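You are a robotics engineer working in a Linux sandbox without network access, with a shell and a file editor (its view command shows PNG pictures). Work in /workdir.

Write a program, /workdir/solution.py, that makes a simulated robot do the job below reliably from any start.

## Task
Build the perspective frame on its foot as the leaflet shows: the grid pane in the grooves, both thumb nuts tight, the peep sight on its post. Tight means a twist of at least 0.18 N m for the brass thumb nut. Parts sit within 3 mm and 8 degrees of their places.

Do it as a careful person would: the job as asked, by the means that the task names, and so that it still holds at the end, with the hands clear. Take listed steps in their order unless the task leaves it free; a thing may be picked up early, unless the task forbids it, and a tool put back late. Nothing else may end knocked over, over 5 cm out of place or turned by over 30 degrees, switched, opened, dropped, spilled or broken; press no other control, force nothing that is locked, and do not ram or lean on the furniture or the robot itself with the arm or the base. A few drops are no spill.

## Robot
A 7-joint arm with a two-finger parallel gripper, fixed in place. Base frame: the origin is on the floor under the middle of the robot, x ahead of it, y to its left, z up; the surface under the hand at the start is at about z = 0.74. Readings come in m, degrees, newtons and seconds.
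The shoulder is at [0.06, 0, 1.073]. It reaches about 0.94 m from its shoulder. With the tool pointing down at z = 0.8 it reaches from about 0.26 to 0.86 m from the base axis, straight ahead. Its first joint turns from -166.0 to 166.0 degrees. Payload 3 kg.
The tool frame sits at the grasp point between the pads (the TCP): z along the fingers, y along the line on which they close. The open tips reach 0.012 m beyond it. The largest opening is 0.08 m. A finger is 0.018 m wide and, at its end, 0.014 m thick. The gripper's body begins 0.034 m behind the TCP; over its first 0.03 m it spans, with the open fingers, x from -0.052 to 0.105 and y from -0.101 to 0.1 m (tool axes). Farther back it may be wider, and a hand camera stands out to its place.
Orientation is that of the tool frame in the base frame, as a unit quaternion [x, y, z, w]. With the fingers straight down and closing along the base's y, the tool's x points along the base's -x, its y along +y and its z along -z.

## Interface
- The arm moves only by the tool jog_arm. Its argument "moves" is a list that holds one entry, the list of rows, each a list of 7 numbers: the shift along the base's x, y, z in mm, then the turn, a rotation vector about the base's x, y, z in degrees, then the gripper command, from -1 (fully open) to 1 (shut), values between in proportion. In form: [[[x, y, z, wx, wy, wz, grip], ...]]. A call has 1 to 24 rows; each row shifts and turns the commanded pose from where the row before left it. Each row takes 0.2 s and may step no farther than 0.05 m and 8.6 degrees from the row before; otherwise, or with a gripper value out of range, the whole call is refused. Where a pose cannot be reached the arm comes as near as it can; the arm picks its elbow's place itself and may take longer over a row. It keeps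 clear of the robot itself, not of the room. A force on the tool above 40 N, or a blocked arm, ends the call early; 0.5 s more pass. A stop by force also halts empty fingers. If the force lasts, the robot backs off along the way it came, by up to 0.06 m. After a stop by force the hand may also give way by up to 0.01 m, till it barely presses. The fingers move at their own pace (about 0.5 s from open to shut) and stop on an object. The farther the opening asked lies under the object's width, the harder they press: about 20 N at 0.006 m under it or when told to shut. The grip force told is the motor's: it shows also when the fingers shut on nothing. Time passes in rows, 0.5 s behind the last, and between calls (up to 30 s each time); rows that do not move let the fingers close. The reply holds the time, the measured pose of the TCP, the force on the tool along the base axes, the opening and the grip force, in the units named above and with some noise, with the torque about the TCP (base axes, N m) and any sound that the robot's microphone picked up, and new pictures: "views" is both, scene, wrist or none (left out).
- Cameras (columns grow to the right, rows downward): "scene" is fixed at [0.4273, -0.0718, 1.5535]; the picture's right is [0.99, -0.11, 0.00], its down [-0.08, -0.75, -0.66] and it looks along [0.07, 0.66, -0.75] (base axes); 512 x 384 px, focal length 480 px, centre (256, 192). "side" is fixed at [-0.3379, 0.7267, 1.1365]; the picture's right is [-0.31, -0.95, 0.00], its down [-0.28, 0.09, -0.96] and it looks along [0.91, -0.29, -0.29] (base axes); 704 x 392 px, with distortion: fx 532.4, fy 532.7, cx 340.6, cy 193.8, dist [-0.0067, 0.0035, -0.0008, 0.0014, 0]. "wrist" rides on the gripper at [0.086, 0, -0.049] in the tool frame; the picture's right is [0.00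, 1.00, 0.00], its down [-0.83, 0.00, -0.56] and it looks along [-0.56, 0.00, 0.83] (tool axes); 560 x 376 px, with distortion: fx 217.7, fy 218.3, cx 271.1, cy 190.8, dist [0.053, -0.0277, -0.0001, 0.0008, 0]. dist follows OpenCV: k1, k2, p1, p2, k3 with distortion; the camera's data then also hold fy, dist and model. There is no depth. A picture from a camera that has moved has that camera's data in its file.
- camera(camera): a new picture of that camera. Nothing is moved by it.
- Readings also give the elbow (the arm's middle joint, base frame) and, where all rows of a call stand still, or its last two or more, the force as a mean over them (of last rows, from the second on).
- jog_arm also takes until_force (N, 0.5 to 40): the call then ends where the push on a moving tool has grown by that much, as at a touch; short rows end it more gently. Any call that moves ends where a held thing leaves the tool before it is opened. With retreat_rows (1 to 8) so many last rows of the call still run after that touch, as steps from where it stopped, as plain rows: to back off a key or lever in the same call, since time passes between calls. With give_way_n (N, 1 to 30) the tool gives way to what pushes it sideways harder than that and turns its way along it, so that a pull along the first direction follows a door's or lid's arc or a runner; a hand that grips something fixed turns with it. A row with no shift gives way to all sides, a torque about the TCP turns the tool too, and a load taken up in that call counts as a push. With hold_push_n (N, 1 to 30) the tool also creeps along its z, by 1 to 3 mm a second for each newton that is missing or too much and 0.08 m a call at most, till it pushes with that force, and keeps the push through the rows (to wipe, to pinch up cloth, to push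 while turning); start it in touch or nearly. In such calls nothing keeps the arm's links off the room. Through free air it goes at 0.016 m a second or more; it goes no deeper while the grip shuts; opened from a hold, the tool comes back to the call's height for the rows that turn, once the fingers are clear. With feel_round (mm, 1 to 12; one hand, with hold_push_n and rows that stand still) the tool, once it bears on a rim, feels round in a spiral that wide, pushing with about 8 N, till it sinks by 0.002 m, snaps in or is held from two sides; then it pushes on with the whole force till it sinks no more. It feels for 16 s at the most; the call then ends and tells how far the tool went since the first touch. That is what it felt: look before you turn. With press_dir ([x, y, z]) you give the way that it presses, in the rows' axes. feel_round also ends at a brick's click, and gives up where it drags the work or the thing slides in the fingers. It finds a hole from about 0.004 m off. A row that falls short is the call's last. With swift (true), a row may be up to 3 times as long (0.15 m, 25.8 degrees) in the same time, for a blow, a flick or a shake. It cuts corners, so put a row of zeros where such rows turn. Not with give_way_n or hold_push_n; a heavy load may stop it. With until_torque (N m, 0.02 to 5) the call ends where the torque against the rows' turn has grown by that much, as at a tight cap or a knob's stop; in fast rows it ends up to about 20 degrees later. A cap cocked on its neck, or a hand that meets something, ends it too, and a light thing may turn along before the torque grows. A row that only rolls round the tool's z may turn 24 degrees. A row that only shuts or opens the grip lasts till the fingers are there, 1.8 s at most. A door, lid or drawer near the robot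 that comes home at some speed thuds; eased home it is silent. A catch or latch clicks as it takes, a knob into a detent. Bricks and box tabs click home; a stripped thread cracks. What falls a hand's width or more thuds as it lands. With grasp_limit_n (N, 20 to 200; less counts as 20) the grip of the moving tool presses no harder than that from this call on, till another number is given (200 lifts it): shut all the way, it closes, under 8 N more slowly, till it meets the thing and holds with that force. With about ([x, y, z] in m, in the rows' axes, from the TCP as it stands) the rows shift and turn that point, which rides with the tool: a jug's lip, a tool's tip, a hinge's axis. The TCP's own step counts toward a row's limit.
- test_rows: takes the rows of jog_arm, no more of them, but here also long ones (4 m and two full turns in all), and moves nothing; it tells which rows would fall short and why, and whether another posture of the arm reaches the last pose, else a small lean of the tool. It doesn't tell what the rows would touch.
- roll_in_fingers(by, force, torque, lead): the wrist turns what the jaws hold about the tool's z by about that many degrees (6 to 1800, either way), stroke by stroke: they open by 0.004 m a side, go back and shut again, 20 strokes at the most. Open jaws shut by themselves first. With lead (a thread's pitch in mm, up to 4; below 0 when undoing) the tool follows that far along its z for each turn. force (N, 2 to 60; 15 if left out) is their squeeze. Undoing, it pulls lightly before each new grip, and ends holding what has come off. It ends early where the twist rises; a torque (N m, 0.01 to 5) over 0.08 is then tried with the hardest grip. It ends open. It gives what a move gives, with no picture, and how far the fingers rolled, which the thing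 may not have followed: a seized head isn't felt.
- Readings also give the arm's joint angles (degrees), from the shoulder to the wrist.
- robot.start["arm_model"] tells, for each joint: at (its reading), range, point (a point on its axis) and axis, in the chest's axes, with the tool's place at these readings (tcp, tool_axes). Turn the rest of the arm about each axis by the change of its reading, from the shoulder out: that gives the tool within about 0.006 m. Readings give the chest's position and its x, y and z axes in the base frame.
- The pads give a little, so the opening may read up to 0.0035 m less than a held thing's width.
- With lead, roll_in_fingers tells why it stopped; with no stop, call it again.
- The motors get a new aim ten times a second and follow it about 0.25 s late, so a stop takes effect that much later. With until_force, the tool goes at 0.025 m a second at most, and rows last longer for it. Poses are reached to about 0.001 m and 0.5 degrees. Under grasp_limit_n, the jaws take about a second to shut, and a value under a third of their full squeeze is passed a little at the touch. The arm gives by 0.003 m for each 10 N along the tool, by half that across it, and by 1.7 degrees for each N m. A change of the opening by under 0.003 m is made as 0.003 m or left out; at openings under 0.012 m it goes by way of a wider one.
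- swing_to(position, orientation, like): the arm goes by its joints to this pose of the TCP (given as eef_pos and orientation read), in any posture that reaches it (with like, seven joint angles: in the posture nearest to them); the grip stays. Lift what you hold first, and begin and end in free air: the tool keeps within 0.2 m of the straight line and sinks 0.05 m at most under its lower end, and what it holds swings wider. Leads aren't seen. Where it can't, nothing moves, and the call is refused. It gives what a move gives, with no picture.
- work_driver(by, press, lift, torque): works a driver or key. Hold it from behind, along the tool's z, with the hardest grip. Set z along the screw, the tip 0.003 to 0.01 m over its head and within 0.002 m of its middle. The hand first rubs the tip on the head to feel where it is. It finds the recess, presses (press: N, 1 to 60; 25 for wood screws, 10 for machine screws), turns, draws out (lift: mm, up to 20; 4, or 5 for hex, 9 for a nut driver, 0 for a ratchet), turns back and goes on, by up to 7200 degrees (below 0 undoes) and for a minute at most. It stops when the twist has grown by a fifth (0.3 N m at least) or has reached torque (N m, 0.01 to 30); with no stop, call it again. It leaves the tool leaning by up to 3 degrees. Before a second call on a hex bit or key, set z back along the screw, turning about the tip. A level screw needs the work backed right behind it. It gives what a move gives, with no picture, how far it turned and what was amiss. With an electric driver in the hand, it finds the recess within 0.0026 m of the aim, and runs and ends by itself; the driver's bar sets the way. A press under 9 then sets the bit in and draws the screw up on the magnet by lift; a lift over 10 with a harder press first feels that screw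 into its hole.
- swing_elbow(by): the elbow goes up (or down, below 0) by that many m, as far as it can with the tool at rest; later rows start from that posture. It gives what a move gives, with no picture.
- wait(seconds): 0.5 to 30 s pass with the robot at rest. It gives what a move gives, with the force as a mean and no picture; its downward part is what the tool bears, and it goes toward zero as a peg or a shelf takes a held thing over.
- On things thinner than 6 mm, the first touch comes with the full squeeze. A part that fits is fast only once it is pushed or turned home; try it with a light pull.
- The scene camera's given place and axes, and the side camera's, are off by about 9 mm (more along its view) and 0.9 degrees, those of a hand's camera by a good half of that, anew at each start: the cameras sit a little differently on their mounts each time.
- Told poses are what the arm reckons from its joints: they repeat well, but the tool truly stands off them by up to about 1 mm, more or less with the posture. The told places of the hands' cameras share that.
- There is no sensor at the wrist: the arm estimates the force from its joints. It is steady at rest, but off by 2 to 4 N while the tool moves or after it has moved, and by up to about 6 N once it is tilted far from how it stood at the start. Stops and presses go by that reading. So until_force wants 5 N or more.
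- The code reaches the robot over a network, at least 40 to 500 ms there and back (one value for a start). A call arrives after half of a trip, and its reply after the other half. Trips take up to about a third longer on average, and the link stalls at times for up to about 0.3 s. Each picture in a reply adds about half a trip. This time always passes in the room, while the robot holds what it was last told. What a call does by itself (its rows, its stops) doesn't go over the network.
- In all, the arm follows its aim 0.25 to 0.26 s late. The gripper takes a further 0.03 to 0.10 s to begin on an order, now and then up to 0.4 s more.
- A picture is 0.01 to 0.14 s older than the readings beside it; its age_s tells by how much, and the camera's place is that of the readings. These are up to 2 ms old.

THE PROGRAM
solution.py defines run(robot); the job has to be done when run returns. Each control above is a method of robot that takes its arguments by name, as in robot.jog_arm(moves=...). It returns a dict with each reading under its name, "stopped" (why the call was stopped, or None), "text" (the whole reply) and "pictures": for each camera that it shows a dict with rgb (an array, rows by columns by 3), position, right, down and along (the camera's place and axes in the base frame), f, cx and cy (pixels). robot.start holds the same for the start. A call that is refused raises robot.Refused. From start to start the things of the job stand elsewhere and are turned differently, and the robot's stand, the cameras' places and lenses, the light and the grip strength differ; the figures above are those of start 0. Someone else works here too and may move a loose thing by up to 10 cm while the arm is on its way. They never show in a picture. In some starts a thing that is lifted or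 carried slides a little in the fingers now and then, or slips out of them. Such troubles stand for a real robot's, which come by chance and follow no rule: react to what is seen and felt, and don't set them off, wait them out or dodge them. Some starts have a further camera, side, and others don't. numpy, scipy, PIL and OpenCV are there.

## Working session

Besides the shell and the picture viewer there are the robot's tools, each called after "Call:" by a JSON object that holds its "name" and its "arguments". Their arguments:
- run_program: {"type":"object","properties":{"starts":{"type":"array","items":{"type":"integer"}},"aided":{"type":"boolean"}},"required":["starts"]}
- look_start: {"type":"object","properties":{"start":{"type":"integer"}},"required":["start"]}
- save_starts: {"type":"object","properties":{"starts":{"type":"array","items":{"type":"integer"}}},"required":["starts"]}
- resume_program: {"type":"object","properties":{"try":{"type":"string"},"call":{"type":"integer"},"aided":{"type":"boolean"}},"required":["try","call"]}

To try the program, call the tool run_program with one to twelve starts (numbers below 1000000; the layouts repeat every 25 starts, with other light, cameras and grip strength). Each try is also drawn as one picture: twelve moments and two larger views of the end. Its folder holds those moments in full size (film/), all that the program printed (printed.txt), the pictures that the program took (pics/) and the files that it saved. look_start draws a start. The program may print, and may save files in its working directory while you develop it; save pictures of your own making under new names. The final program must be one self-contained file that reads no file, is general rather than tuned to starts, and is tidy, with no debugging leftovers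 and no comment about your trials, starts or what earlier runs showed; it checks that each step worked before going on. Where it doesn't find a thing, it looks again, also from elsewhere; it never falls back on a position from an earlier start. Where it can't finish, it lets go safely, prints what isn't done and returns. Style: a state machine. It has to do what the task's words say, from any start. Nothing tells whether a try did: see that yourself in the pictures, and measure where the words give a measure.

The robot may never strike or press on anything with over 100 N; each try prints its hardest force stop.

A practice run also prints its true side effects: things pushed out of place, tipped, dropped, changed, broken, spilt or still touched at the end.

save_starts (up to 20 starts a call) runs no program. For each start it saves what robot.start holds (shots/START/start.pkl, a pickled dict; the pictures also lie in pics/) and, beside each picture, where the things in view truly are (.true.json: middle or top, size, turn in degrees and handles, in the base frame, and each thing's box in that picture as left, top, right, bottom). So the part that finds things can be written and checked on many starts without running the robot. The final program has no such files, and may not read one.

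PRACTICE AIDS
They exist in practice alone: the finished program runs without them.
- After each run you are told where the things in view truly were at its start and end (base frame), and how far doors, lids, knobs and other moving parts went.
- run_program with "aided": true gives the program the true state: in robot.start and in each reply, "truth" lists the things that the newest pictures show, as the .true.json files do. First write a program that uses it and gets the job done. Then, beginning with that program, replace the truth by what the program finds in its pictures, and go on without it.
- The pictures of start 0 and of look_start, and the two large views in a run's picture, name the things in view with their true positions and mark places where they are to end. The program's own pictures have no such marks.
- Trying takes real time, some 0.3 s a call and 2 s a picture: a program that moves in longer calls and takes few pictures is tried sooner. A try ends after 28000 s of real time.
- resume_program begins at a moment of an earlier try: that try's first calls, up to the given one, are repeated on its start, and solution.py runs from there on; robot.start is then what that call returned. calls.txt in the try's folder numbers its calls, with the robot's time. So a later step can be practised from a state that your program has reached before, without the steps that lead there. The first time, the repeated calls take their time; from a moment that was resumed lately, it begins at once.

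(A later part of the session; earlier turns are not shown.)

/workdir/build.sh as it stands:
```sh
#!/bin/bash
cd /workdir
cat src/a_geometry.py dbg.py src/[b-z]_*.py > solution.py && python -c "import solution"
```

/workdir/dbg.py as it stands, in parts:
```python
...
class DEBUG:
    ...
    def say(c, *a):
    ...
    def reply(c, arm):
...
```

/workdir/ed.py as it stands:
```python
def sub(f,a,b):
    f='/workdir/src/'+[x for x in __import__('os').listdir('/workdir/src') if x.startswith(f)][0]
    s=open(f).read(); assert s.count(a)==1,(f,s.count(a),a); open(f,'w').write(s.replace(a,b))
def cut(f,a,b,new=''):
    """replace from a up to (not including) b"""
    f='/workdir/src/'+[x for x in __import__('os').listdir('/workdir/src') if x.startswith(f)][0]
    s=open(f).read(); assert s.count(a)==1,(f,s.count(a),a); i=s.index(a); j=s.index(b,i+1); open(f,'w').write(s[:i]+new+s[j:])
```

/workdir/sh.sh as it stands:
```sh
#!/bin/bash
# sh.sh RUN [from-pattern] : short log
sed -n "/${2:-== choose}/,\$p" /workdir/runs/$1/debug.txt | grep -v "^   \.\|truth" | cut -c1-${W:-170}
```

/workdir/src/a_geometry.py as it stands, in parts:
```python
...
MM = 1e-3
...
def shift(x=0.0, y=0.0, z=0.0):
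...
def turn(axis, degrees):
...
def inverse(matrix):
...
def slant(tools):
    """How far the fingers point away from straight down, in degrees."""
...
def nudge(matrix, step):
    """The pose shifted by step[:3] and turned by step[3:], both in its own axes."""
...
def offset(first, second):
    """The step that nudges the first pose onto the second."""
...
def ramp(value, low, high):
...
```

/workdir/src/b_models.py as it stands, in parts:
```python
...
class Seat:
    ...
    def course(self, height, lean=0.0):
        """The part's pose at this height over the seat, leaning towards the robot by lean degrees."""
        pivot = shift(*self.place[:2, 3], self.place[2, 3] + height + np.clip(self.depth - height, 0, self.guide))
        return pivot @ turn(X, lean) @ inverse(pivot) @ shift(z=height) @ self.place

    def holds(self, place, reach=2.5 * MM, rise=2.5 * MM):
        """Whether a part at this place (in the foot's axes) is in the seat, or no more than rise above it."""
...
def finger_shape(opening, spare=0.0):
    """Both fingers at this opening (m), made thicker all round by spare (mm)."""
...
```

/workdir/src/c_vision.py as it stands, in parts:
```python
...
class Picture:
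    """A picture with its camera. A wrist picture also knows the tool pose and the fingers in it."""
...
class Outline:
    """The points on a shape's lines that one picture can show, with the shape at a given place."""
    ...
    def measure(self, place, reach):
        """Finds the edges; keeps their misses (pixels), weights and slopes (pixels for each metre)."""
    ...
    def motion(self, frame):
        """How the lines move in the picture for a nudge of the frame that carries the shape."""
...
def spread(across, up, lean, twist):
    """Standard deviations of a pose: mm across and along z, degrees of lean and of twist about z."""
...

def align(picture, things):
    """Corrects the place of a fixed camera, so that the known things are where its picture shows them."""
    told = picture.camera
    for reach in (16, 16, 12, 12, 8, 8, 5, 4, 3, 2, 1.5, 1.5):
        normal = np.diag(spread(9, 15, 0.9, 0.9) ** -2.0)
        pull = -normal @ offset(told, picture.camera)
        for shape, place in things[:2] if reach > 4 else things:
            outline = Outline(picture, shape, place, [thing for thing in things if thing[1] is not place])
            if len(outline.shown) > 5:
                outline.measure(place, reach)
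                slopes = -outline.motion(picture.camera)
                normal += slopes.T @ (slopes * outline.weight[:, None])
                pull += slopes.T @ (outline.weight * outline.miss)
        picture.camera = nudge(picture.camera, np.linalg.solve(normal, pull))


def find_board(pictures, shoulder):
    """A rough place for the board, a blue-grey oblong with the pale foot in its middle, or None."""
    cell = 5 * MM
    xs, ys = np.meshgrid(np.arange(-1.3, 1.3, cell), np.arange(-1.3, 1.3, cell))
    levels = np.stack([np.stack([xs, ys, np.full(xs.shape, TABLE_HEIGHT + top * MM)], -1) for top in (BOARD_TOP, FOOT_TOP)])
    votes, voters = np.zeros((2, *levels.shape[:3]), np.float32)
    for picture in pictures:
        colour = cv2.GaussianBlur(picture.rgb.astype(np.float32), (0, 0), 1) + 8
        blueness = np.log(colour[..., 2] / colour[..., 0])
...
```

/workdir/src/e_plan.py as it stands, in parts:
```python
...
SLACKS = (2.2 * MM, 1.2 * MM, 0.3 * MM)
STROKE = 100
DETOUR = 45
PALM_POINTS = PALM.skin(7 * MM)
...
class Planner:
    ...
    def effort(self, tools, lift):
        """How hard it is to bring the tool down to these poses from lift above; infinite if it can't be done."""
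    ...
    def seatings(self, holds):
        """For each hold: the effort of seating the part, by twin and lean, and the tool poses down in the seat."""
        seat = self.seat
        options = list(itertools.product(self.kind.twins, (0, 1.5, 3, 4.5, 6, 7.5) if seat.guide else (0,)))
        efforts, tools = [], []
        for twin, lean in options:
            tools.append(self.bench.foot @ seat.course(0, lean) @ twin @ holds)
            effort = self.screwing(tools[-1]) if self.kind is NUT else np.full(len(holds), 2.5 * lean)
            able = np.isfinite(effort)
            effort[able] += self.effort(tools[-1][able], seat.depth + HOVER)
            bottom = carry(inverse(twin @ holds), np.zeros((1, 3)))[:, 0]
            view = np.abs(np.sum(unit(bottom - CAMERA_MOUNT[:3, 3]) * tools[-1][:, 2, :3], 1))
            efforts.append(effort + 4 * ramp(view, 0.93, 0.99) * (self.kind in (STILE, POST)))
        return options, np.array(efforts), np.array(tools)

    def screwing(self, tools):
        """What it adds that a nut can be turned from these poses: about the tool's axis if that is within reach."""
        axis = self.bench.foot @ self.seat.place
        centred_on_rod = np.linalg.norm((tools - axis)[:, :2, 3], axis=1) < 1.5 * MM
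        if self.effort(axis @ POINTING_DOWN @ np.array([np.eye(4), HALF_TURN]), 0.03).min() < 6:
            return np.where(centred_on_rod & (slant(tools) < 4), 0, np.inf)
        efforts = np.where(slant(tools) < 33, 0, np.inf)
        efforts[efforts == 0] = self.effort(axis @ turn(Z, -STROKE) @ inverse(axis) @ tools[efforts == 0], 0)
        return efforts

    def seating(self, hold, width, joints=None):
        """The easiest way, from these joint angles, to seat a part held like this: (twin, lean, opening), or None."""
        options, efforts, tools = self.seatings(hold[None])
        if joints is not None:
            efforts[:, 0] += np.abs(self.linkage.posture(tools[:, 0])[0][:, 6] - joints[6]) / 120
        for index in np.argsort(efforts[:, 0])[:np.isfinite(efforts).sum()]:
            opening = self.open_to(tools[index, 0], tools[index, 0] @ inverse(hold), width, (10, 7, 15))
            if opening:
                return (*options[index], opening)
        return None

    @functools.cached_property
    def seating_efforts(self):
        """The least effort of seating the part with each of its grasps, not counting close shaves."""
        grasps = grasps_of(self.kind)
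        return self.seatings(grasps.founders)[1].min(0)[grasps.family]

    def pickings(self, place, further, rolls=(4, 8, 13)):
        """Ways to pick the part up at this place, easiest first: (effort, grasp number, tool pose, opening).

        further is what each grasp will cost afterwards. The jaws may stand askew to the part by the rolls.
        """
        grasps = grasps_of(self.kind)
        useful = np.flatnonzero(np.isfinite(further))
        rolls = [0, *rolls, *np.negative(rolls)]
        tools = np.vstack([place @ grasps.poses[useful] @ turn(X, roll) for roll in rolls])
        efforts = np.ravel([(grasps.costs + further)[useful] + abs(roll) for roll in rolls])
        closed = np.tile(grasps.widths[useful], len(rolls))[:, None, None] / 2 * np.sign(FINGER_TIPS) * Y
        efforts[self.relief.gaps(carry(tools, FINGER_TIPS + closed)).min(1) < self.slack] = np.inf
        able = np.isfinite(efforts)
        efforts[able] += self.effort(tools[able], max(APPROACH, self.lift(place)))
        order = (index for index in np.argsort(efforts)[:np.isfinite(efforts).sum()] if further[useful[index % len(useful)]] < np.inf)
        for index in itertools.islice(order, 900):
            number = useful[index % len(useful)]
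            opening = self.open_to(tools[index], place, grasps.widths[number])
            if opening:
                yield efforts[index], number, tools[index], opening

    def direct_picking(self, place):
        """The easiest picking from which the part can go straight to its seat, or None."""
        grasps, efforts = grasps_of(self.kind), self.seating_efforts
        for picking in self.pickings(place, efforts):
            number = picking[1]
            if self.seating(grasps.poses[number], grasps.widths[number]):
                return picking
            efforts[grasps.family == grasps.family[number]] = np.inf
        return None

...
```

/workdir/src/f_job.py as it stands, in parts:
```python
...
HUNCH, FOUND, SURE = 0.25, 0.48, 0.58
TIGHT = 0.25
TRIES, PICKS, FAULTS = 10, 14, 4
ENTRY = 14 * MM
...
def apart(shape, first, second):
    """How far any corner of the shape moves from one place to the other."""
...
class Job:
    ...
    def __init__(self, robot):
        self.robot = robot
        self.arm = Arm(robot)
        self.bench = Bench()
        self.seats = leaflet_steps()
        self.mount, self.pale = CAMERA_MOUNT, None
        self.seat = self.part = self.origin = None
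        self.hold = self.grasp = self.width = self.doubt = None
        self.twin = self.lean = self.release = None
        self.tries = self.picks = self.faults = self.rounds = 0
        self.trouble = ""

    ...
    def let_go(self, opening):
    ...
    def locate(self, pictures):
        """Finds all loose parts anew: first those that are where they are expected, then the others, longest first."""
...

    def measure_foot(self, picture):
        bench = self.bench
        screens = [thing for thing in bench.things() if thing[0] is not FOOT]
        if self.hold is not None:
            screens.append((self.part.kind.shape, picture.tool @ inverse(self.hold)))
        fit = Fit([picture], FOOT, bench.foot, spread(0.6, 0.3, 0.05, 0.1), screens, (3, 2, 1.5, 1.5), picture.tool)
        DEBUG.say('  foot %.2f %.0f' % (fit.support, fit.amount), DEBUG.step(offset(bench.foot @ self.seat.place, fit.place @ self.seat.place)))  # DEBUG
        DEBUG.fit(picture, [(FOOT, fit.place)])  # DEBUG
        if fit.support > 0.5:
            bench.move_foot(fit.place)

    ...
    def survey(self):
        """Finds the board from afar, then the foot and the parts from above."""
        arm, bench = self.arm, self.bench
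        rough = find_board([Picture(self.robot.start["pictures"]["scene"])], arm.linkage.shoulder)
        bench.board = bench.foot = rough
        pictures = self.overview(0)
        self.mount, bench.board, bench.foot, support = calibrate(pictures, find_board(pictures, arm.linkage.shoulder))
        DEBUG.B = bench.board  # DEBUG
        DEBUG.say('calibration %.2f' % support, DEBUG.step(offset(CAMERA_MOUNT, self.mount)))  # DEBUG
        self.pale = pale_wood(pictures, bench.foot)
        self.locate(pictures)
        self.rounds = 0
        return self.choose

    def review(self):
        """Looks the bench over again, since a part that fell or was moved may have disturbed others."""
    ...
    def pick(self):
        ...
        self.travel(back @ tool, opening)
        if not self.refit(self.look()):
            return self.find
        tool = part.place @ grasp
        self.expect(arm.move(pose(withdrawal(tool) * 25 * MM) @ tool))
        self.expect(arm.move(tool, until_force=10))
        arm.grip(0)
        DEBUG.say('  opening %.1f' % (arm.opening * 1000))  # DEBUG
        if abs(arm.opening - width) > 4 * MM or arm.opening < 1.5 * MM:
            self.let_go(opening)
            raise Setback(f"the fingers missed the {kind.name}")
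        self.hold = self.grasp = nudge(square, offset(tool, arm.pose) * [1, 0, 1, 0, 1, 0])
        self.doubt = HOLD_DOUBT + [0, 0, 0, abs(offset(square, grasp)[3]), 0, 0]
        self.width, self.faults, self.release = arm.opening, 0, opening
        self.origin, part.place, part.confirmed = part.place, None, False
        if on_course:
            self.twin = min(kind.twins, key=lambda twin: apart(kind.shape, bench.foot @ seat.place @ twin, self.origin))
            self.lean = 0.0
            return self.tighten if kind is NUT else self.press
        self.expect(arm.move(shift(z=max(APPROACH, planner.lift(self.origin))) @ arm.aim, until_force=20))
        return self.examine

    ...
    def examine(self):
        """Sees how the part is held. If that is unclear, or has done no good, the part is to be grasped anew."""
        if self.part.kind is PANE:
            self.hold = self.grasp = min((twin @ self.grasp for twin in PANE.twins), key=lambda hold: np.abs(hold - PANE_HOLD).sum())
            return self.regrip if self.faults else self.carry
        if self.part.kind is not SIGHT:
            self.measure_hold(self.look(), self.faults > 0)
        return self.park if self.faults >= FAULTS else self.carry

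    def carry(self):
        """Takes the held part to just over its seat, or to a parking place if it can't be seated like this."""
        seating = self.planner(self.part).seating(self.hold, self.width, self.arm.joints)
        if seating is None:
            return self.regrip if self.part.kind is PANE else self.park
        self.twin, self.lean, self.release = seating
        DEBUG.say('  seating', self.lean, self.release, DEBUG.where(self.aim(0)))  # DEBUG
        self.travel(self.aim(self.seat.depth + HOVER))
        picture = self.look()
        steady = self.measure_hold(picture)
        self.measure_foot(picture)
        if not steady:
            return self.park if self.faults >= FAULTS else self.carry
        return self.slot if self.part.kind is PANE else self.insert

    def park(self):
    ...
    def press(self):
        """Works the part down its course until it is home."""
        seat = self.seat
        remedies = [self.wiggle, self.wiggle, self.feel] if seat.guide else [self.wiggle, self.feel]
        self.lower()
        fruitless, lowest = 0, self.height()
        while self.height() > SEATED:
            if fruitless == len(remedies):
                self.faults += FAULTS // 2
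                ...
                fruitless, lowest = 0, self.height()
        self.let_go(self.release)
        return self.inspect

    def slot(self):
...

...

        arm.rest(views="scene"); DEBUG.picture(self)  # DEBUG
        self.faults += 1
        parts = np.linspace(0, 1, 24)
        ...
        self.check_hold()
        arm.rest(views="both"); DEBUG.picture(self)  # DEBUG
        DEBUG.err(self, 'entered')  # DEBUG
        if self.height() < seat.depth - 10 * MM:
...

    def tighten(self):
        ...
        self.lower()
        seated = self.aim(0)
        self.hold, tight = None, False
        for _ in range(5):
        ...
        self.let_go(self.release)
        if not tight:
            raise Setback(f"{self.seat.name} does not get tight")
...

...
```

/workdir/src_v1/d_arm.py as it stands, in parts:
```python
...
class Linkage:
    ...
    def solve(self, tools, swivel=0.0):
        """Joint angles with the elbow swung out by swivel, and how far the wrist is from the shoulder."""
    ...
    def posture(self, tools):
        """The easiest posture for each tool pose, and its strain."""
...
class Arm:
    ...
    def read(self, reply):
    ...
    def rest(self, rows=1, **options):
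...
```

```bash
cd /workdir && cat > solution.py <<'E'
import numpy as np
def run(robot):
    def yaw():
        r=robot.camera(camera="wrist")
        t=[t for t in r["truth"] if "nut" in t["name"] and t["centre"][2]>0.9]
        return t[0]["yaw"] if t else None
    def T(g,n=8):
        v=np.array([robot.jog_arm(moves=[[[0,0,0,0,0,0,g]]])["ft_torque"][2] for _ in range(n)]); return "%.2f±%.2f"%(v.mean(),v.std())
    r=robot.jog_arm(moves=[[[0,0,0,0,0,12,0]]*3]); 
    r=robot.jog_arm(moves=[[[0,0,0,0,0,0,1]]]); 
    r=robot.jog_arm(moves=[[[0,0,0,0,0,-12,1]]*3]); r=robot.jog_arm(moves=[[[0,0,0,0,0,0,0]]]);
    r=robot.jog_arm(moves=[[[0,0,0,0,0,12,0]]*16]); r=robot.jog_arm(moves=[[[0,0,0,0,0,0,1]]]); 
    r=robot.jog_arm(moves=[[[0,0,-0.03,0,0,-12,1]]*15]); r=robot.jog_arm(moves=[[[0,0,0,0,0,0,0]]]);
    r=robot.jog_arm(moves=[[[0,0,0,0,0,12,0]]*10]);  print("free",T(0)); r=robot.jog_arm(moves=[[[0,0,0,0,0,0,1]]]); 
    print("gripped",T(1),yaw())
    out=[]
    for step in [6]*4+[3]*10+[-2]*8:
        r=robot.jog_arm(moves=[[[0,0,0,0,0,-step,1]]]); out.append("q%.1f y%s T%s op%.1f"%(r["joint angles"][6],yaw(),T(1),r["opening"]*1000))
    print(" | ".join(out))
    r=robot.wait(seconds=2); print("\n".join(x for x in r["text"].split("\n") if not x.startswith("truth"))[:900])
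E
```

```text
(no output)
```

Call:
{"name": "resume_program", "arguments": {"try": "023_start222", "call": 142, "aided": true}}

```text
start 222: the program ran to its end; ended at 602 s after 248 calls; force stops 0; side effects: pf nut1 is still touched; picture: runs/026_start222/film.png
truly, at the start (base frame, m): lipped sill middle [0.378, 0.675, 0.761], turned 45.0 degrees; head rail middle [0.332, 0.721, 0.758], turned 45.0 degrees; grooved stile middle [0.249, 0.734, 0.807], turned -45.0 degrees; grooved stile middle [0.32, 0.804, 0.807], turned -45.0 degrees; grid pane middle [0.732, 0.449, 0.81], turned -45.0 degrees; sight post middle [0.64, 0.414, 0.791], turned -45.0 degrees; peep sight middle [0.438, 0.32, 0.746], turned -51.0 degrees; brass thumb nut middle [0.577, 0.244, 0.75], turned -104.0 degrees; brass thumb nut middle [0.674, 0.312, 0.759], turned -153.0 degrees; frame foot middle [0.499, 0.555, 0.835], turned -45.0 degrees; frame parts board middle [0.499, 0.555, 0.757], turned -45.0 degrees
truly, at the end (base frame, m): lipped sill middle [0.541, 0.597, 0.785], turned -45.0 degrees; head rail middle [0.541, 0.596, 0.904], turned -45.0 degrees; grooved stile middle [0.48, 0.659, 0.843], turned -46.0 degrees; grooved stile middle [0.603, 0.534, 0.843], turned 135.0 degrees; grid pane middle [0.542, 0.597, 0.842], turned -45.0 degrees; sight post middle [0.64, 0.414, 0.791], turned -45.0 degrees; peep sight middle [0.438, 0.32, 0.746], turned -51.0 degrees; brass thumb nut middle [0.576, 0.243, 0.749], turned -105.0 degrees; brass thumb nut middle [0.605, 0.533, 0.917], turned -153.0 degrees; frame foot middle [0.499, 0.554, 0.835], turned -45.0 degrees; frame parts board middle [0.499, 0.555, 0.757], turned -45.0 degrees; perspective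 frame leaflet middle [0.68, 0.759, 0.873], turned -45.0 degrees
free -0.08±0.01
gripped -0.07±0.02 -138.0
q-11.0 y-144.0 T0.01±0.01 op27.0 | q-5.2 y-150.0 T-0.01±0.02 op27.0 | q0.3 y-156.0 T-0.03±0.03 op27.0 | q5.8 y-162.0 T0.04±0.01 op27.0 | q8.4 y-165.0 T0.07±0.06 op27.0 | q11.3 y-167.0 T0.05±0.06 op27.0 | q14.2 y-170.0 T0.04±0.07 op27.0 | q17.0 y-171.0 T0.16±0.08 op27.1 | q19.9 y-171.0 T-0.01±0.08 op27.1 | q22.8 y-172.0 T-0.03±0.08 op27.1 | q25.5 y-172.0 T-0.15±0.04 op27.0 | q28.2 y-172.0 T-0.09±0.09 op26.8 | q31.4 y-172.0 T-0.12±0.06 op26.6 | q34.3 y-171.0 T-0.15±0.04 op26.2 | q32.7 y-169.0 T-0.13±0.05 op26.2 | q31.0 y-166.0 T-0.07±0.05 op26.1 | q29.1 y-164.0 T-0.15±0.04 op26.1 | q27.1 y-162.0 T-0.13±0.03 op26.1 | q25.2 y-160.0 T-0.07±0.02 op26.1 | q23.2 y-158.0 T-0.08±0.04 op26.1 | q21.4 y-156.0 T-0.09±0.05 op26.1 | q19.4 y-153.0 T-0.07±0.04 op26.1
time_s: 602.4
eef_pos: [0.6046, 0.5327, 0.9286]
orientation: [-0.242, 0.97, 0.0, -0.005]
ft_force: [-0.6, -0.1, 1.0]
mean force: [-0.96, -0.01, 1.22]
ft_torque: [0.08, -0.01, -0.09]
opening: 0.0261
grip_force: 34.3
joint angles: [38.9, 49.0, 8.5, 65.6, -6.7, 66.3, 19.3]
elbow: [0.2801, 0.193, 1.2188]
chest position: [-0.0, 0.0001, 1.0731]
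chest axes: [[1.0, 0.0, 0.0], [0.0, 1.0, 0.0], [0.0, 0.0, 1.0]]
```

```bash
cd /workdir && cat > solution.py <<'E'
import numpy as np
def run(robot):
    def yaw():
        r=robot.camera(camera="wrist")
        t=[t for t in r["truth"] if "nut" in t["name"] and t["centre"][2]>0.9]
        return t[0]["yaw"] if t else None
    print(yaw())
    for tq in (0.06,0.1,0.14,0.18,0.22,0.26,0.3,0.36,0.44,0.55,0.7):
        r=robot.roll_in_fingers(by=500,force=15,torque=tq,lead=1)
        print(tq,yaw(),[x[:90] for x in r["text"].split("\n") if x.startswith(('fingers', 'strokes', 'stopped', 'sound','twist','torque'))])
        if not r["stopped"]: break
E
grep "== tighten the right" -A9 runs/023_start219/debug.txt | cut -c1-40,150-260
```

```text
== tighten the right thumb nut call 185
   .186 t409 [ 90.4  59.2 192.1] F [-2.1 changed by as much as was asked; the commanded pos ["stopped in row 5: the force on the tool changed by as muc
  lowered  [0.22 0.05 -0.00 | 0.00 -0.04
   .187 t468 [ 90.4  60.4 189.8] F [ 0.3kes: 7']
  rolled ['fingers rolled: 1010.0', 'str
   .188 t536 [ 90.3  60.2 187.3] F [-1.3kes: 7']
  rolled ['fingers rolled: 1080.0', 'str
   .189 t559 [ 90.5  60.4 187.2] F [-1.9e asked for ['fingers rolled: 109.0', 'strokes: 3', 'stopped: the twist at the wrist rose to the torque asked f
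  rolled ['fingers rolled: 109.0', 'stro
   .190 t560 [ 90.5  60.4 187.2] F [-1.7
```

Call:
{"name": "resume_program", "arguments": {"try": "023_start222", "call": 142, "aided": true}}

```text
start 222: the program ran to its end; ended at 602 s after 21 calls; force stops 0; side effects: none; picture: runs/027_start222/film.png
truly, at the start (base frame, m): lipped sill middle [0.378, 0.675, 0.761], turned 45.0 degrees; head rail middle [0.332, 0.721, 0.758], turned 45.0 degrees; grooved stile middle [0.249, 0.734, 0.807], turned -45.0 degrees; grooved stile middle [0.32, 0.804, 0.807], turned -45.0 degrees; grid pane middle [0.732, 0.449, 0.81], turned -45.0 degrees; sight post middle [0.64, 0.414, 0.791], turned -45.0 degrees; peep sight middle [0.438, 0.32, 0.746], turned -51.0 degrees; brass thumb nut middle [0.577, 0.244, 0.75], turned -104.0 degrees; brass thumb nut middle [0.674, 0.312, 0.759], turned -153.0 degrees; frame foot middle [0.499, 0.555, 0.835], turned -45.0 degrees; frame parts board middle [0.499, 0.555, 0.757], turned -45.0 degrees
truly, at the end (base frame, m): lipped sill middle [0.542, 0.597, 0.785], turned -45.0 degrees; head rail middle [0.542, 0.597, 0.904], turned -45.0 degrees; grooved stile middle [0.48, 0.659, 0.843], turned -46.0 degrees; grooved stile middle [0.603, 0.534, 0.843], turned 135.0 degrees; grid pane middle [0.542, 0.596, 0.842], turned -45.0 degrees; sight post middle [0.64, 0.414, 0.791], turned -45.0 degrees; peep sight middle [0.438, 0.32, 0.746], turned -51.0 degrees; brass thumb nut middle [0.576, 0.243, 0.75], turned -105.0 degrees; brass thumb nut middle [0.605, 0.533, 0.917], turned 178.0 degrees; frame foot middle [0.499, 0.555, 0.835], turned -45.0 degrees; frame parts board middle [0.499, 0.555, 0.757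], turned -45.0 degrees; perspective frame leaflet middle [0.68, 0.759, 0.873], turned -45.0 degrees
78.0
0.06 -132.0 ['fingers rolled: 203.0', 'strokes: 4', 'stopped: the twist at the wrist rose to the torque asked for']
0.1 -148.0 ['fingers rolled: 11.0', 'strokes: 2', 'stopped: the twist at the wrist rose to the torque asked for']
0.14 -152.0 ['fingers rolled: 2.0', 'strokes: 2', 'stopped: the twist at the wrist rose to the torque asked for']
0.18 -158.0 ['fingers rolled: 2.0', 'strokes: 2', 'stopped: the twist at the wrist rose to the torque asked for']
0.22 -162.0 ['fingers rolled: 2.0', 'strokes: 2', 'stopped: the twist at the wrist rose to the torque asked for']
0.26 -167.0 ['fingers rolled: 2.0', 'strokes: 2', 'stopped: the twist at the wrist rose to the torque asked for']
0.3 -171.0 ['fingers rolled: 2.0', 'strokes: 2', 'stopped: the twist at the wrist rose to the torque asked for']
0.36 -175.0 ['fingers rolled: 114.0', 'strokes: 4', 'stopped: the twist at the wrist rose to the torque asked for']
0.44 180.0 ['fingers rolled: 94.0', 'strokes: 3', 'stopped: the twist at the wrist rose to the torque asked for']
0.55 178.0 ['fingers rolled: 500.0', 'strokes: 4']
```

```bash
cd /workdir && python - <<'E'
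from ed import *
# scene camera
cut('c','def align(picture, things):','def find_board','''def align(picture, things, guess):
    """The true place of a fixed camera near the guess: where the known things are as its picture shows them."""
    told, picture.camera = picture.camera, guess
    for reach in (10, 10, 7, 7, 5, 4, 3, 2, 1.5, 1.5):
        normal = np.diag(spread(9, 15, 0.9, 0.9) ** -2.0)
        pull = -normal @ offset(told, picture.camera)
        for shape, place in things[:2] if reach > 4 else things:
            outline = Outline(picture, shape, place, [thing for thing in things if thing[1] is not place])
            if len(outline.shown) > 5:
                outline.measure(place, reach)
                slopes = -outline.motion(picture.camera)
                normal += slopes.T @ (slopes * outline.weight[:, None])
                pull += slopes.T @ (outline.weight * outline.miss)
        picture.camera = nudge(picture.camera, np.linalg.solve(normal, pull))
    return picture.camera


''')
sub('f','''        rough = find_board([Picture(self.robot.start["pictures"]["scene"])], arm.linkage.shoulder)
''','''        scene = Picture(self.robot.start["pictures"]["scene"])
        rough = find_board([scene], arm.linkage.shoulder)
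''')
sub('f','''        self.locate(pictures)
        self.rounds = 0
''','''        self.locate(pictures)
        self.scene_camera = align(scene, bench.things(), bench.board @ inverse(rough) @ scene.camera)
        DEBUG.say('scene %.2f' % Fit([scene], FOOT, bench.foot, spread(.1, .1, .01, .01), [], (1.5,)).support)  # DEBUG
        self.rounds = 0
''')
sub('f','''        self.mount, self.pale = CAMERA_MOUNT, None
''','''        self.mount, self.scene_camera, self.pale = CAMERA_MOUNT, None, None
''')
sub('f','''    def measure_foot(self, picture):''','''    def pane_has_slid(self):
        """Whether the scene camera, which sees the held pane from the side, shows it elsewhere than it should be."""
        tool, things = self.arm.pose, self.bench.things()
        picture = Picture(self.robot.camera(camera="scene")["pictures"]["scene"])
        picture.camera, picture.screens = self.scene_camera, [(PALM, tool), (finger_shape(0.004, 1.5), tool)]
        steady = Fit([picture], PANE.shape, tool @ inverse(self.hold), HOLD_DOUBT * 4, things, (2, 1.5, 1.5), tool)
        slid = max((Fit([picture], PANE.shape, tool @ shift(z=z * MM) @ turn(Y, pitch) @ inverse(self.hold), HOLD_DOUBT + SLIDE, things, frame=tool)
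                    for z in (0, 6, 12) for pitch in (0, 4, -4, 8, -8, 12, -12, 17, -17, 23, -23)), key=SUPPORT)
        DEBUG.say('  scene steady %.2f best %.2f n%.0f' % (steady.support, slid.support, slid.amount), DEBUG.step(offset(tool, slid.place @ self.hold)))  # DEBUG
        return slid.amount > 25 and slid.support > steady.support + 0.1 and apart(PANE.shape, slid.place, tool @ inverse(self.hold)) > 6 * MM

    def measure_foot(self, picture):''')
sub('f','''        return self.slot if self.part.kind is PANE else self.insert
''','''        if self.part.kind is PANE:
            return self.regrip if self.pane_has_slid() else self.slot
        return self.insert
''')
sub('f','''        arm.rest(views="scene"); DEBUG.picture(self)  # DEBUG
''','')
sub('f','''        arm.rest(views="both"); DEBUG.picture(self)  # DEBUG
''','')
sub('f','''key=lambda hold: np.abs(hold - PANE_HOLD).sum())
''','''key=lambda hold: np.abs(hold - PANE_HOLD).sum())
            self.doubt = HOLD_DOUBT
''')
# wedge at pick
sub('f','''        if abs(arm.opening - width) > 4 * MM or arm.opening < 1.5 * MM:''','''        askew = abs(offset(square, grasp)[3])
        if not max(1.5 * MM, width - 4 * MM) < arm.opening < width + 4 * MM + askew * 20 * MM:''')
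sub('f','''        self.doubt = HOLD_DOUBT + [0, 0, 0, abs(offset(square, grasp)[3]), 0, 0]
        self.width, self.faults, self.release = arm.opening, 0, opening
''','''        self.doubt = HOLD_DOUBT + [0, 0, 0, askew, 0, 0]
        self.width = min(arm.opening, width + 0.5 * MM) if askew > 0.1 else arm.opening
        self.faults, self.release = 0, opening
''')
sub('e','''        for picking in self.pickings(place, efforts):''','''        for picking in self.pickings(place, efforts, (4, 8, 13, 17, 21) if self.kind is PANE else (4, 8, 13)):''')
sub('e','''    def pickings(self, place, further, rolls=(4, 8, 13)):''','''    def pickings(self, place, further, rolls):''')
# course
sub('b','''height + np.clip(self.depth - height, 0, self.guide))''','''height + self.guide * ramp(self.depth - height, 0, 20 * MM))''')
sub('e','''        options = list(itertools.product(self.kind.twins, (0, 1.5, 3, 4.5, 6, 7.5) if seat.guide else (0,)))''','''        options = list(itertools.product(self.kind.twins, self.leans))''')
sub('e','''            effort = self.screwing(tools[-1]) if self.kind is NUT else np.full(len(holds), 2.5 * lean)
            able = np.isfinite(effort)
''','''            effort = np.full(len(holds), 2.5 * lean)
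            if self.kind is NUT:
                effort[(np.linalg.norm(holds[:, :2, 3], axis=1) > 1.5 * MM) | (slant(holds) > 4)] = np.inf
            able = np.isfinite(effort)
''')
cut('e','    def screwing(self, tools):','    def seating(self','''    @functools.cached_property
    def leans(self):
        """The leans to try: none if the seat is in easy reach, or if the hand can lean without the part."""
        seat = self.seat
        over = self.bench.foot @ seat.course(seat.depth + HOVER) @ shift(z=seat.guide) @ POINTING_DOWN
        easy = self.linkage.posture(over)[1][0] < 2
        return (0,) if easy or not (seat.guide or self.kind is NUT) else np.arange(0, 11, 1.5)

''')
sub('e','STROKE = 100\n','')
cut('f','''        seated = self.aim(0)
''','''        self.let_go(self.release)
        if not tight''','''        self.hold, twists = None, 0
        for torque in TWISTS:
            arm.read(self.robot.roll_in_fingers(by=200 if twists else 1800, force=15, torque=torque, lead=1))
            DEBUG.say('  rolled', [x[:60] for x in arm.reply["text"].split(chr(10)) if x.startswith(('fingers', 'strokes', 'stopped', 'sound'))], 'z %.1f' % ((arm.pose - seated)[2, 3] * 1000))  # DEBUG
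            twists = twists + 1 if "rose to the torque" in arm.stopped else 0
            if twists == 2 or (arm.pose - seated)[2, 3] < -5 * MM:
                break
''')
sub('f','''        self.hold, twists = None, 0
''','''        seated, self.hold, twists = self.aim(0), None, 0
''')
sub('f','        if not tight:','        if twists < 2:')
sub('f','TIGHT = 0.25\n','TWISTS = [0.25] * 4 + [0.22] * 4\n')
E
./build.sh; cat t13.py | head -30
```

```text
from t10 import *
def desc(bo,T):
    T=inverse(bo)@T; return '(%.0f,%.0f,%.0f) z%s'%(*(T[:3,3]*1000),T[:3,2].round(2))
def chain(lk,b,p,seat,verbose=True):
    out=''
    for step in range(4):
        t0=time.time(); pl=Planner(lk,b,p,seat); DEBUG.via=None; r=pl.picking(p.place,p.kind is not PANE); G=grasps_of(p.kind)
        if r is None: return out+' NONE %.0fs'%(time.time()-t0),999
        h,w=G.poses[r[1]],G.widths[r[1]]
        out+=' [%.0f s%.1f g%s w%.0f sl%.0f roll%.0f %.0fs'%(r[0],pl.slack*1000,(h[:3,3]*1000).round(),w*1000,slant(r[2]),np.degrees(offset(p.place@h,r[2])[3]),time.time()-t0)
        pl.slack=SLACKS[-1]; s=pl.seating(h,w) if DEBUG.via is None else None
        if s: return out+' seat lean %.1f sl%.0f]'%(s[1],slant(b.foot@seat.course(0,s[1])@s[0]@h)),r[0]
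        k=pl.parking(h,w)
        if k is None: return out+' NOPARK',999
        out+=' park %s sl%.0f tip%.0f dz%.0f]'%(desc(b.board,k[1]),slant(k[2]),np.degrees(np.linalg.norm(offset(k[1],k[2]@inverse(h))[3:])),pl.relief.gaps(carry(k[2]@inverse(h),p.kind.shape.hull)).min()*1000); p.place=k[1]
    return out+' LOOP',999
if __name__=='__main__':
  for n in (list(map(int,sys.argv[1:])) or oracle):
    L,P,bo,fo=loadsurvey(n); lk=Linkage(L[0][1]); b=Bench(); b.board,b.foot=bo,fo; b.parts=[]
    for r in oracle[n]: p=Part(KINDS[r[0]]); p.place=r[1]; b.parts.append(p)
    for seat in leaflet_steps():
        ps=[p for p in b.parts if p.kind is seat.kind and not p.seat]
        if not ps: continue
        p=min(ps,key=lambda p:np.linalg.norm(p.place[:3,3]-lk.shoulder))
        o,e=chain(lk,b,p,seat)
        if e>float(os.environ.get('E',8)) or 'park' in o: print(n,seat.name[4:16],o,flush=True)
        p.place=fo@seat.place; p.seat=seat
```

```bash
cd /workdir && E=0 timeout 550 python t13.py 4 14 2>&1 | cut -c1-250
```

```text
Traceback (most recent call last):
  File "/workdir/t13.py", line 19, in <module>
    L,P,bo,fo=loadsurvey(n); lk=Linkage(L[0][1]); b=Bench(); b.board,b.foot=bo,fo; b.parts=[]
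              ~~~~~~~~~~^^^
  File "/workdir/t7.py", line 4, in loadsurvey
    f=[f for f in surveys() if f.endswith('start%d/log.pkl'%n)][0]
      ~~~~~~~~~~~~~~~~~~~~~~~~~~~~~~~~~~~~~~~~~~~~~~~~~~~~~~~~~^^^
IndexError: list index out of range
```

```bash
cd /workdir && E=0 timeout 550 python t13.py 104 114 2>&1 | cut -c1-250
```

```text
104 sill  [21 s2.2 g[-70.   0.  21.] w27 sl15 roll-0 3s seat lean 7.5 sl17]
104 right stile  [11 s2.2 g[ 0.  0. 80.] w18 sl0 roll0 2s park (-200,-100,12) z[-0. -0.  1.] sl0 tip0 dz0] [3 s2.2 g[  0.   1. 101.] w23 sl15 roll-0 1s seat lean 0.0 sl15]
104 left stile  [8 s2.2 g[  0.  -3. 103.] w23 sl30 roll0 0s seat lean 0.0 sl30]
104 grid pane  [44 s2.2 g[-58.   0.  99.] w4 sl21 roll21 1s seat lean 6.0 sl6]
104 head rail  [18 s2.2 g[-28.   0.  15.] w18 sl0 roll0 1s seat lean 3.0 sl3]
104 right thumb   [18 s2.2 g[ 0.  0. 16.] w27 sl0 roll-0 4s seat lean 4.5 sl5]
104 left thumb n  [23 s2.2 g[ 0.  0. 16.] w27 sl0 roll-0 4s seat lean 6.0 sl6]
104 post  [1 s2.2 g[ 0.  0. 41.] w10 sl0 roll0 0s seat lean 0.0 sl0]
104 peep sight  [1 s2.2 g[ 0.  0. 30.] w5 sl0 roll-0 2s seat lean 0.0 sl0]
114 sill  [19 s2.2 g[-28.   0.  18.] w27 sl0 roll-0 2s seat lean 4.5 sl5]
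114 right stile  [12 s2.2 g[ 2.  0. 86.] w18 sl15 roll0 1s park (-200,-100,12) z[-0. -0.  1.] sl15 tip0 dz-0] [3 s2.2 g[  0.   1. 101.] w23 sl15 roll0 1s seat lean 0.0 sl15]
114 left stile  [13 s2.2 g[  0.  -5. 105.] w23 sl38 roll0 0s seat lean 0.0 sl38]
114 grid pane  [41 s2.2 g[-58.   0.  99.] w4 sl19 roll17 1s seat lean 6.0 sl10]
114 head rail  [18 s2.2 g[-72.   0.   6.] w18 sl0 roll0 1s seat lean 3.0 sl3]
114 right thumb   [17 s2.2 g[ 0.  0. 16.] w27 sl0 roll-0 3s seat lean 3.0 sl3]
114 left thumb n  [29 s2.2 g[-0. -0. 16.] w27 sl0 roll-0 3s seat lean 9.0 sl9]
114 post  [1 s2.2 g[ 0.  0. 41.] w10 sl0 roll0 0s seat lean 0.0 sl0]
114 peep sight  [1 s2.2 g[-4.  0. 31.] w5 sl8 roll0 1s seat lean 0.0 sl8]
```

Call:
{"name": "run_program", "arguments": {"starts": [204,214], "aided": true}}

```text
start 204: the program ran to its end; ended at 733 s after 366 calls; force stops 0; side effects: none; picture: runs/028_start204/film.png
truly, at the start (base frame, m): lipped sill middle [0.407, 0.66, 0.761], turned -129.0 degrees; head rail middle [0.379, 0.716, 0.758], turned 45.0 degrees; grooved stile middle [0.32, 0.734, 0.807], turned -45.0 degrees; grooved stile middle [0.391, 0.804, 0.807], turned -45.0 degrees; grid pane middle [0.803, 0.449, 0.81], turned -45.0 degrees; sight post middle [0.711, 0.414, 0.791], turned -45.0 degrees; peep sight middle [0.779, 0.296, 0.774], turned -92.0 degrees; brass thumb nut middle [0.73, 0.268, 0.759], turned -43.0 degrees; brass thumb nut middle [0.5, 0.409, 0.759], turned -152.0 degrees
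truly, at the end (base frame, m): lipped sill middle [0.613, 0.597, 0.785], turned -45.0 degrees; head rail middle [0.379, 0.716, 0.758], turned 45.0 degrees; grooved stile middle [0.551, 0.659, 0.843], turned -43.0 degrees; grooved stile middle [0.675, 0.536, 0.843], turned 133.0 degrees; grid pane middle [0.511, 0.496, 0.778], turned 135.0 degrees; sight post middle [0.711, 0.414, 0.791], turned -45.0 degrees; peep sight middle [0.779, 0.296, 0.774], turned -91.0 degrees; brass thumb nut middle [0.731, 0.268, 0.759], turned -43.0 degrees; brass thumb nut middle [0.5, 0.41, 0.759], turned -152.0 degrees; frame foot middle [0.57, 0.555, 0.835], turned -45.0 degrees; frame parts board middle [0.57, 0.555, 0.757], turned -45.0 degrees; perspective frame leaflet middle [0.756, 0.742, 0.873], turned -45.0 degrees
Stopped because the grid pane does not go into its grooves. Not done: the grid pane, the head rail, the right thumb nut, the left thumb nut, the post, the peep sight.

start 214: the program ran to its end; ended at 915 s after 419 calls; force stops 0; side effects: none; picture: runs/028_start214/film.png
truly, at the start (base frame, m): lipped sill middle [0.414, 0.711, 0.761], turned 45.0 degrees; head rail middle [0.254, 0.657, 0.758], turned 57.0 degrees; grooved stile middle [0.285, 0.769, 0.807], turned -45.0 degrees; grooved stile middle [0.355, 0.84, 0.807], turned -45.0 degrees; grid pane middle [0.767, 0.484, 0.81], turned -45.0 degrees; sight post middle [0.675, 0.449, 0.791], turned -45.0 degrees; peep sight middle [0.747, 0.383, 0.774], turned 56.0 degrees; brass thumb nut middle [0.692, 0.276, 0.759], turned -157.0 degrees; brass thumb nut middle [0.612, 0.346, 0.759], turned 80.0 degrees
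truly, at the end (base frame, m): lipped sill middle [0.575, 0.634, 0.785], turned 135.0 degrees; head rail middle [0.254, 0.657, 0.758], turned 57.0 degrees; grooved stile middle [0.513, 0.696, 0.843], turned -45.0 degrees; grooved stile middle [0.637, 0.572, 0.843], turned 135.0 degrees; grid pane middle [0.576, 0.634, 0.842], turned 135.0 degrees; sight post middle [0.675, 0.449, 0.791], turned -45.0 degrees; peep sight middle [0.747, 0.383, 0.774], turned 56.0 degrees; brass thumb nut middle [0.692, 0.277, 0.759], turned -157.0 degrees; brass thumb nut middle [0.612, 0.346, 0.759], turned 80.0 degrees; frame foot middle [0.533, 0.591, 0.835], turned -45.0 degrees; frame parts board middle [0.534, 0.591, 0.757], turned -45.0 degrees
Stopped because the grid pane is nowhere to be seen. Not done: the grid pane, the head rail, the right thumb nut, the left thumb nut, the post, the peep sight.
```

```bash
cd /workdir; python ov.py 028; grep -h "^scene" runs/028*/debug.txt; W=150 ./sh.sh 028_start204 "== pick the grid" | sed -n 1,42p | grep -v "^=="; echo; W=150 ./sh.sh 028_start214 "== pick the grid" | sed -n 1,40p | grep -v "guess [^g]"
```

```text
204(L4) t733 S sill:pci!c~ck!Rf rstil:pckfpci lstil:pci gpane:pcs!gcs!gcs!gcs!gcs!gcs!gcs!gcs!gcs!gcsGF
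      30 sill does not go in | 46 sill slipped out of fingers | 158 grid pane does not go into its grooves | 178 grid pane does not go into its grooves | 198 grid pane does not go into its grooves | 219 grid pane does not go into its grooves | 239 grid pane does not go into its grooves | 260 grid pane does not go into its grooves | 281 grid pane does not go into its grooves | 301 grid pane does not go into its grooves | 32
214(L14) t915 S sill:pfpckfpci~~~~!f rstil:pckfpci lstil:pci gpane:pcsf!R!Rf!R!Rf!R!Rf!R!Rf!RGF
      75 sill does not go in | 210 grid pane is not where it seemed to be | 220 grid pane is nowhere to be seen | 257 grid pane is not where it seemed to be | 264 grid pane is nowhere to be seen | 301 grid pane is not where it seemed to be | 308 grid pane is nowhere to be seen | 345 grid pane is not where it seemed to be | 352 grid pane is nowhere to be seen | 389 grid pane is not where it seemed to be | 397 grid pane is n
scene 0.92
scene 0.89
  picking 44.2 (182.1,90.0,115.4) z[ 0.    0.3  -0.96] x-0 grasp [-58.  -0.  99.] 0.0036000000000000003 0.022 
  refit 0.66 0.54 [-0.29 -0.49 0.25 | -0.22 0.19 0.19] [0.67 -0.13 -0.13 | 0.00 -0.00 0.30]
  opening 7.5
  seating 6.0 0.014 (59.3,59.5,148.3) z[-0.    0.1  -0.99] x-180
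  REFUSED it found no way there; nothing moved
  hold 0.71 [-0.01 0.10 0.14 | 0.23 -0.13 -0.11] slid 0.71 [-0.01 0.10 0.14 | 0.23 -0.13 -0.11] 
  foot 0.94 137 [0.07 0.09 -0.15 | 0.01 -0.01 -0.04]
  scene steady 0.82 best 0.83 n61 [-1.13 0.05 -0.67 | -0.25 0.83 0.09]
  over     [-2.92 -0.28 3.11 | 0.04 2.40 -0.00] h 114.6 (4.6) t 351 F [ 0.3  1.8 -0.9] 
  first    [-2.25 0.17 3.03 | -0.11 2.46 -0.00] h 107.2 (-2.8) t 356 F [-1.1  1.  -0.9] 
  pushed   [1.24 -0.23 3.01 | 0.04 2.41 0.15] h 106.8 (-3.2) t 358 F [-0.2  1.1 -1.4] 
  second   [0.71 0.37 0.72 | 0.04 0.28 -0.26] h 106.2 (-3.8) t 363 F [ 0.5  0.1 -0.7] 
  entered  [0.90 -0.54 0.67 | 0.09 0.17 -0.25] h 104.6 (-5.4) t 364 F [-0.6  0.2 -0.2]  the force on the tool changed by
SETBACK the grid pane does not go into its grooves
  standing (0.0,-128.0,12.0) z[-0. -0.  1.] x0 (-58.4,-128.0,111.3) z[ 0. -0. -1.] x-0
  along -0.10
  seating 6.0 0.014 (9.0,59.6,147.6) z[ 0.    0.1  -0.99] x-0
  hold 0.43 [-0.03 0.16 0.07 | -0.14 -0.00 -0.11] slid 0.43 [-0.03 0.16 0.07 | -0.14 -0.00 -0.11] 
  foot 0.95 185 [-0.12 0.22 -0.12 | 0.01 -0.01 0.04]
  scene steady 0.87 best 0.87 n85 [0.25 -0.04 -1.40 | 0.23 -0.69 0.00]
  over     [-2.98 -0.47 1.00 | -0.15 2.44 0.12] h 116.8 (6.8) t 390 F [2.5 1.6 0.1] 
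  first    [-2.60 0.36 0.86 | -0.30 2.50 0.11] h 108.4 (-1.6) t 395 F [0.6 0.9 0.2] 
  pushed   [1.22 0.97 0.87 | -0.09 2.58 0.00] h 109.1 (-0.9) t 397 F [-0.   0.6  0.4] 
  second   [1.36 -0.66 0.45 | -0.03 -0.25 -0.00] h 105.4 (-4.6) t 402 F [ 0.6  0.4 -0.7] 
  entered  [0.49 -2.92 0.48 | -0.63 0.00 0.13] h 100.4 (-9.6) t 404 F [ 0.1 -1.  -0.4]  the force on the tool changed by
SETBACK the grid pane does not go into its grooves
  standing (0.0,-128.0,12.0) z[-0. -0.  1.] x0 (8.0,-128.0,110.8) z[ 0. -0. -1.] x-0
  along 0.20
  seating 6.0 0.014 (8.7,59.8,147.4) z[ 0.    0.1  -0.99] x0

== pick the grid pane call 186
  picking 40.0 (181.8,90.3,116.0) z[ 0.13  0.29 -0.95] x-0 grasp [-58.   0.  99.] 0.0036000000000000003 0.022 
  refit 0.62 0.46 [-0.14 -0.12 0.32 | 0.19 0.08 0.09] [-0.34 -0.34 -0.00 | -0.00 0.00 0.29]
  opening 8.2
== examine the grid pane call 195
== carry the grid pane call 195
  seating 6.0 0.014 (56.6,59.5,148.4) z[-0.13  0.1  -0.99] x-179
  REFUSED it found no way there; nothing moved
  hold 0.29 [-0.00 0.02 0.09 | 0.11 -0.07 -0.09] slid 0.29 [-0.00 0.02 0.09 | 0.11 -0.07 -0.09] 
  foot 0.96 152 [0.65 0.22 -0.16 | 0.00 -0.02 -0.11]
  scene steady 0.50 best 0.51 n124 [0.33 0.04 -0.68 | 0.25 1.84 -0.03]
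== slot the grid pane call 200
  over     [-3.04 0.17 3.23 | 0.14 2.55 0.03] h 114.7 (4.7) t 474 F [-1.1 -0.4 -2.5] 
  first    [-3.32 -0.30 3.11 | 0.02 2.50 -0.06] h 106.2 (-3.8) t 480 F [-0.3 -0.7 -1.5] 
  pushed   [1.10 -0.11 3.19 | -0.02 2.60 -0.07] h 106.3 (-3.7) t 481 F [-0.4 -0.8 -2.7] 
  second   [1.48 -0.28 0.32 | -0.02 -0.13 -0.10] h 105.8 (-4.2) t 486 F [-0.2 -0.5 -1.7] 
  entered  [0.90 -2.93 0.28 | -0.64 -0.14 -0.05] h 98.0 (-12.0) t 488 F [-0.4 -2.5 -2. ]  the force on the tool changed by
  lowered  [-0.05 -1.97 -0.01 | -0.79 -0.08 -0.00] h -0.0 (-110.0) t 494 F [-2.7 -1.6  3.5] 
== inspect the grid pane call 209
  foot 0.92 143 [-0.18 0.23 -0.05 | -0.01 -0.00 0.00]
  inspect 0.45 199 [0.12 -0.89 0.90 | -0.63 -0.14 0.17]
== find the grid pane call 210
  guess grid pane ('0.56 0.56', '(-1.8,59.9,103.4) z[0.   0.01 1.  ] x0')
  search grid pane None
SETBACK the grid pane is not where it seemed to be
== recover the grid pane call 219
== review the grid pane call 220
  guess grid pane ('0.57 0.57', '(-1.4,59.8,103.8) z[-0. -0.  1.] x0')
  search grid pane None
SETBACK the grid pane is nowhere to be seen
== recover the grid pane call 238
== review the grid pane call 239
```

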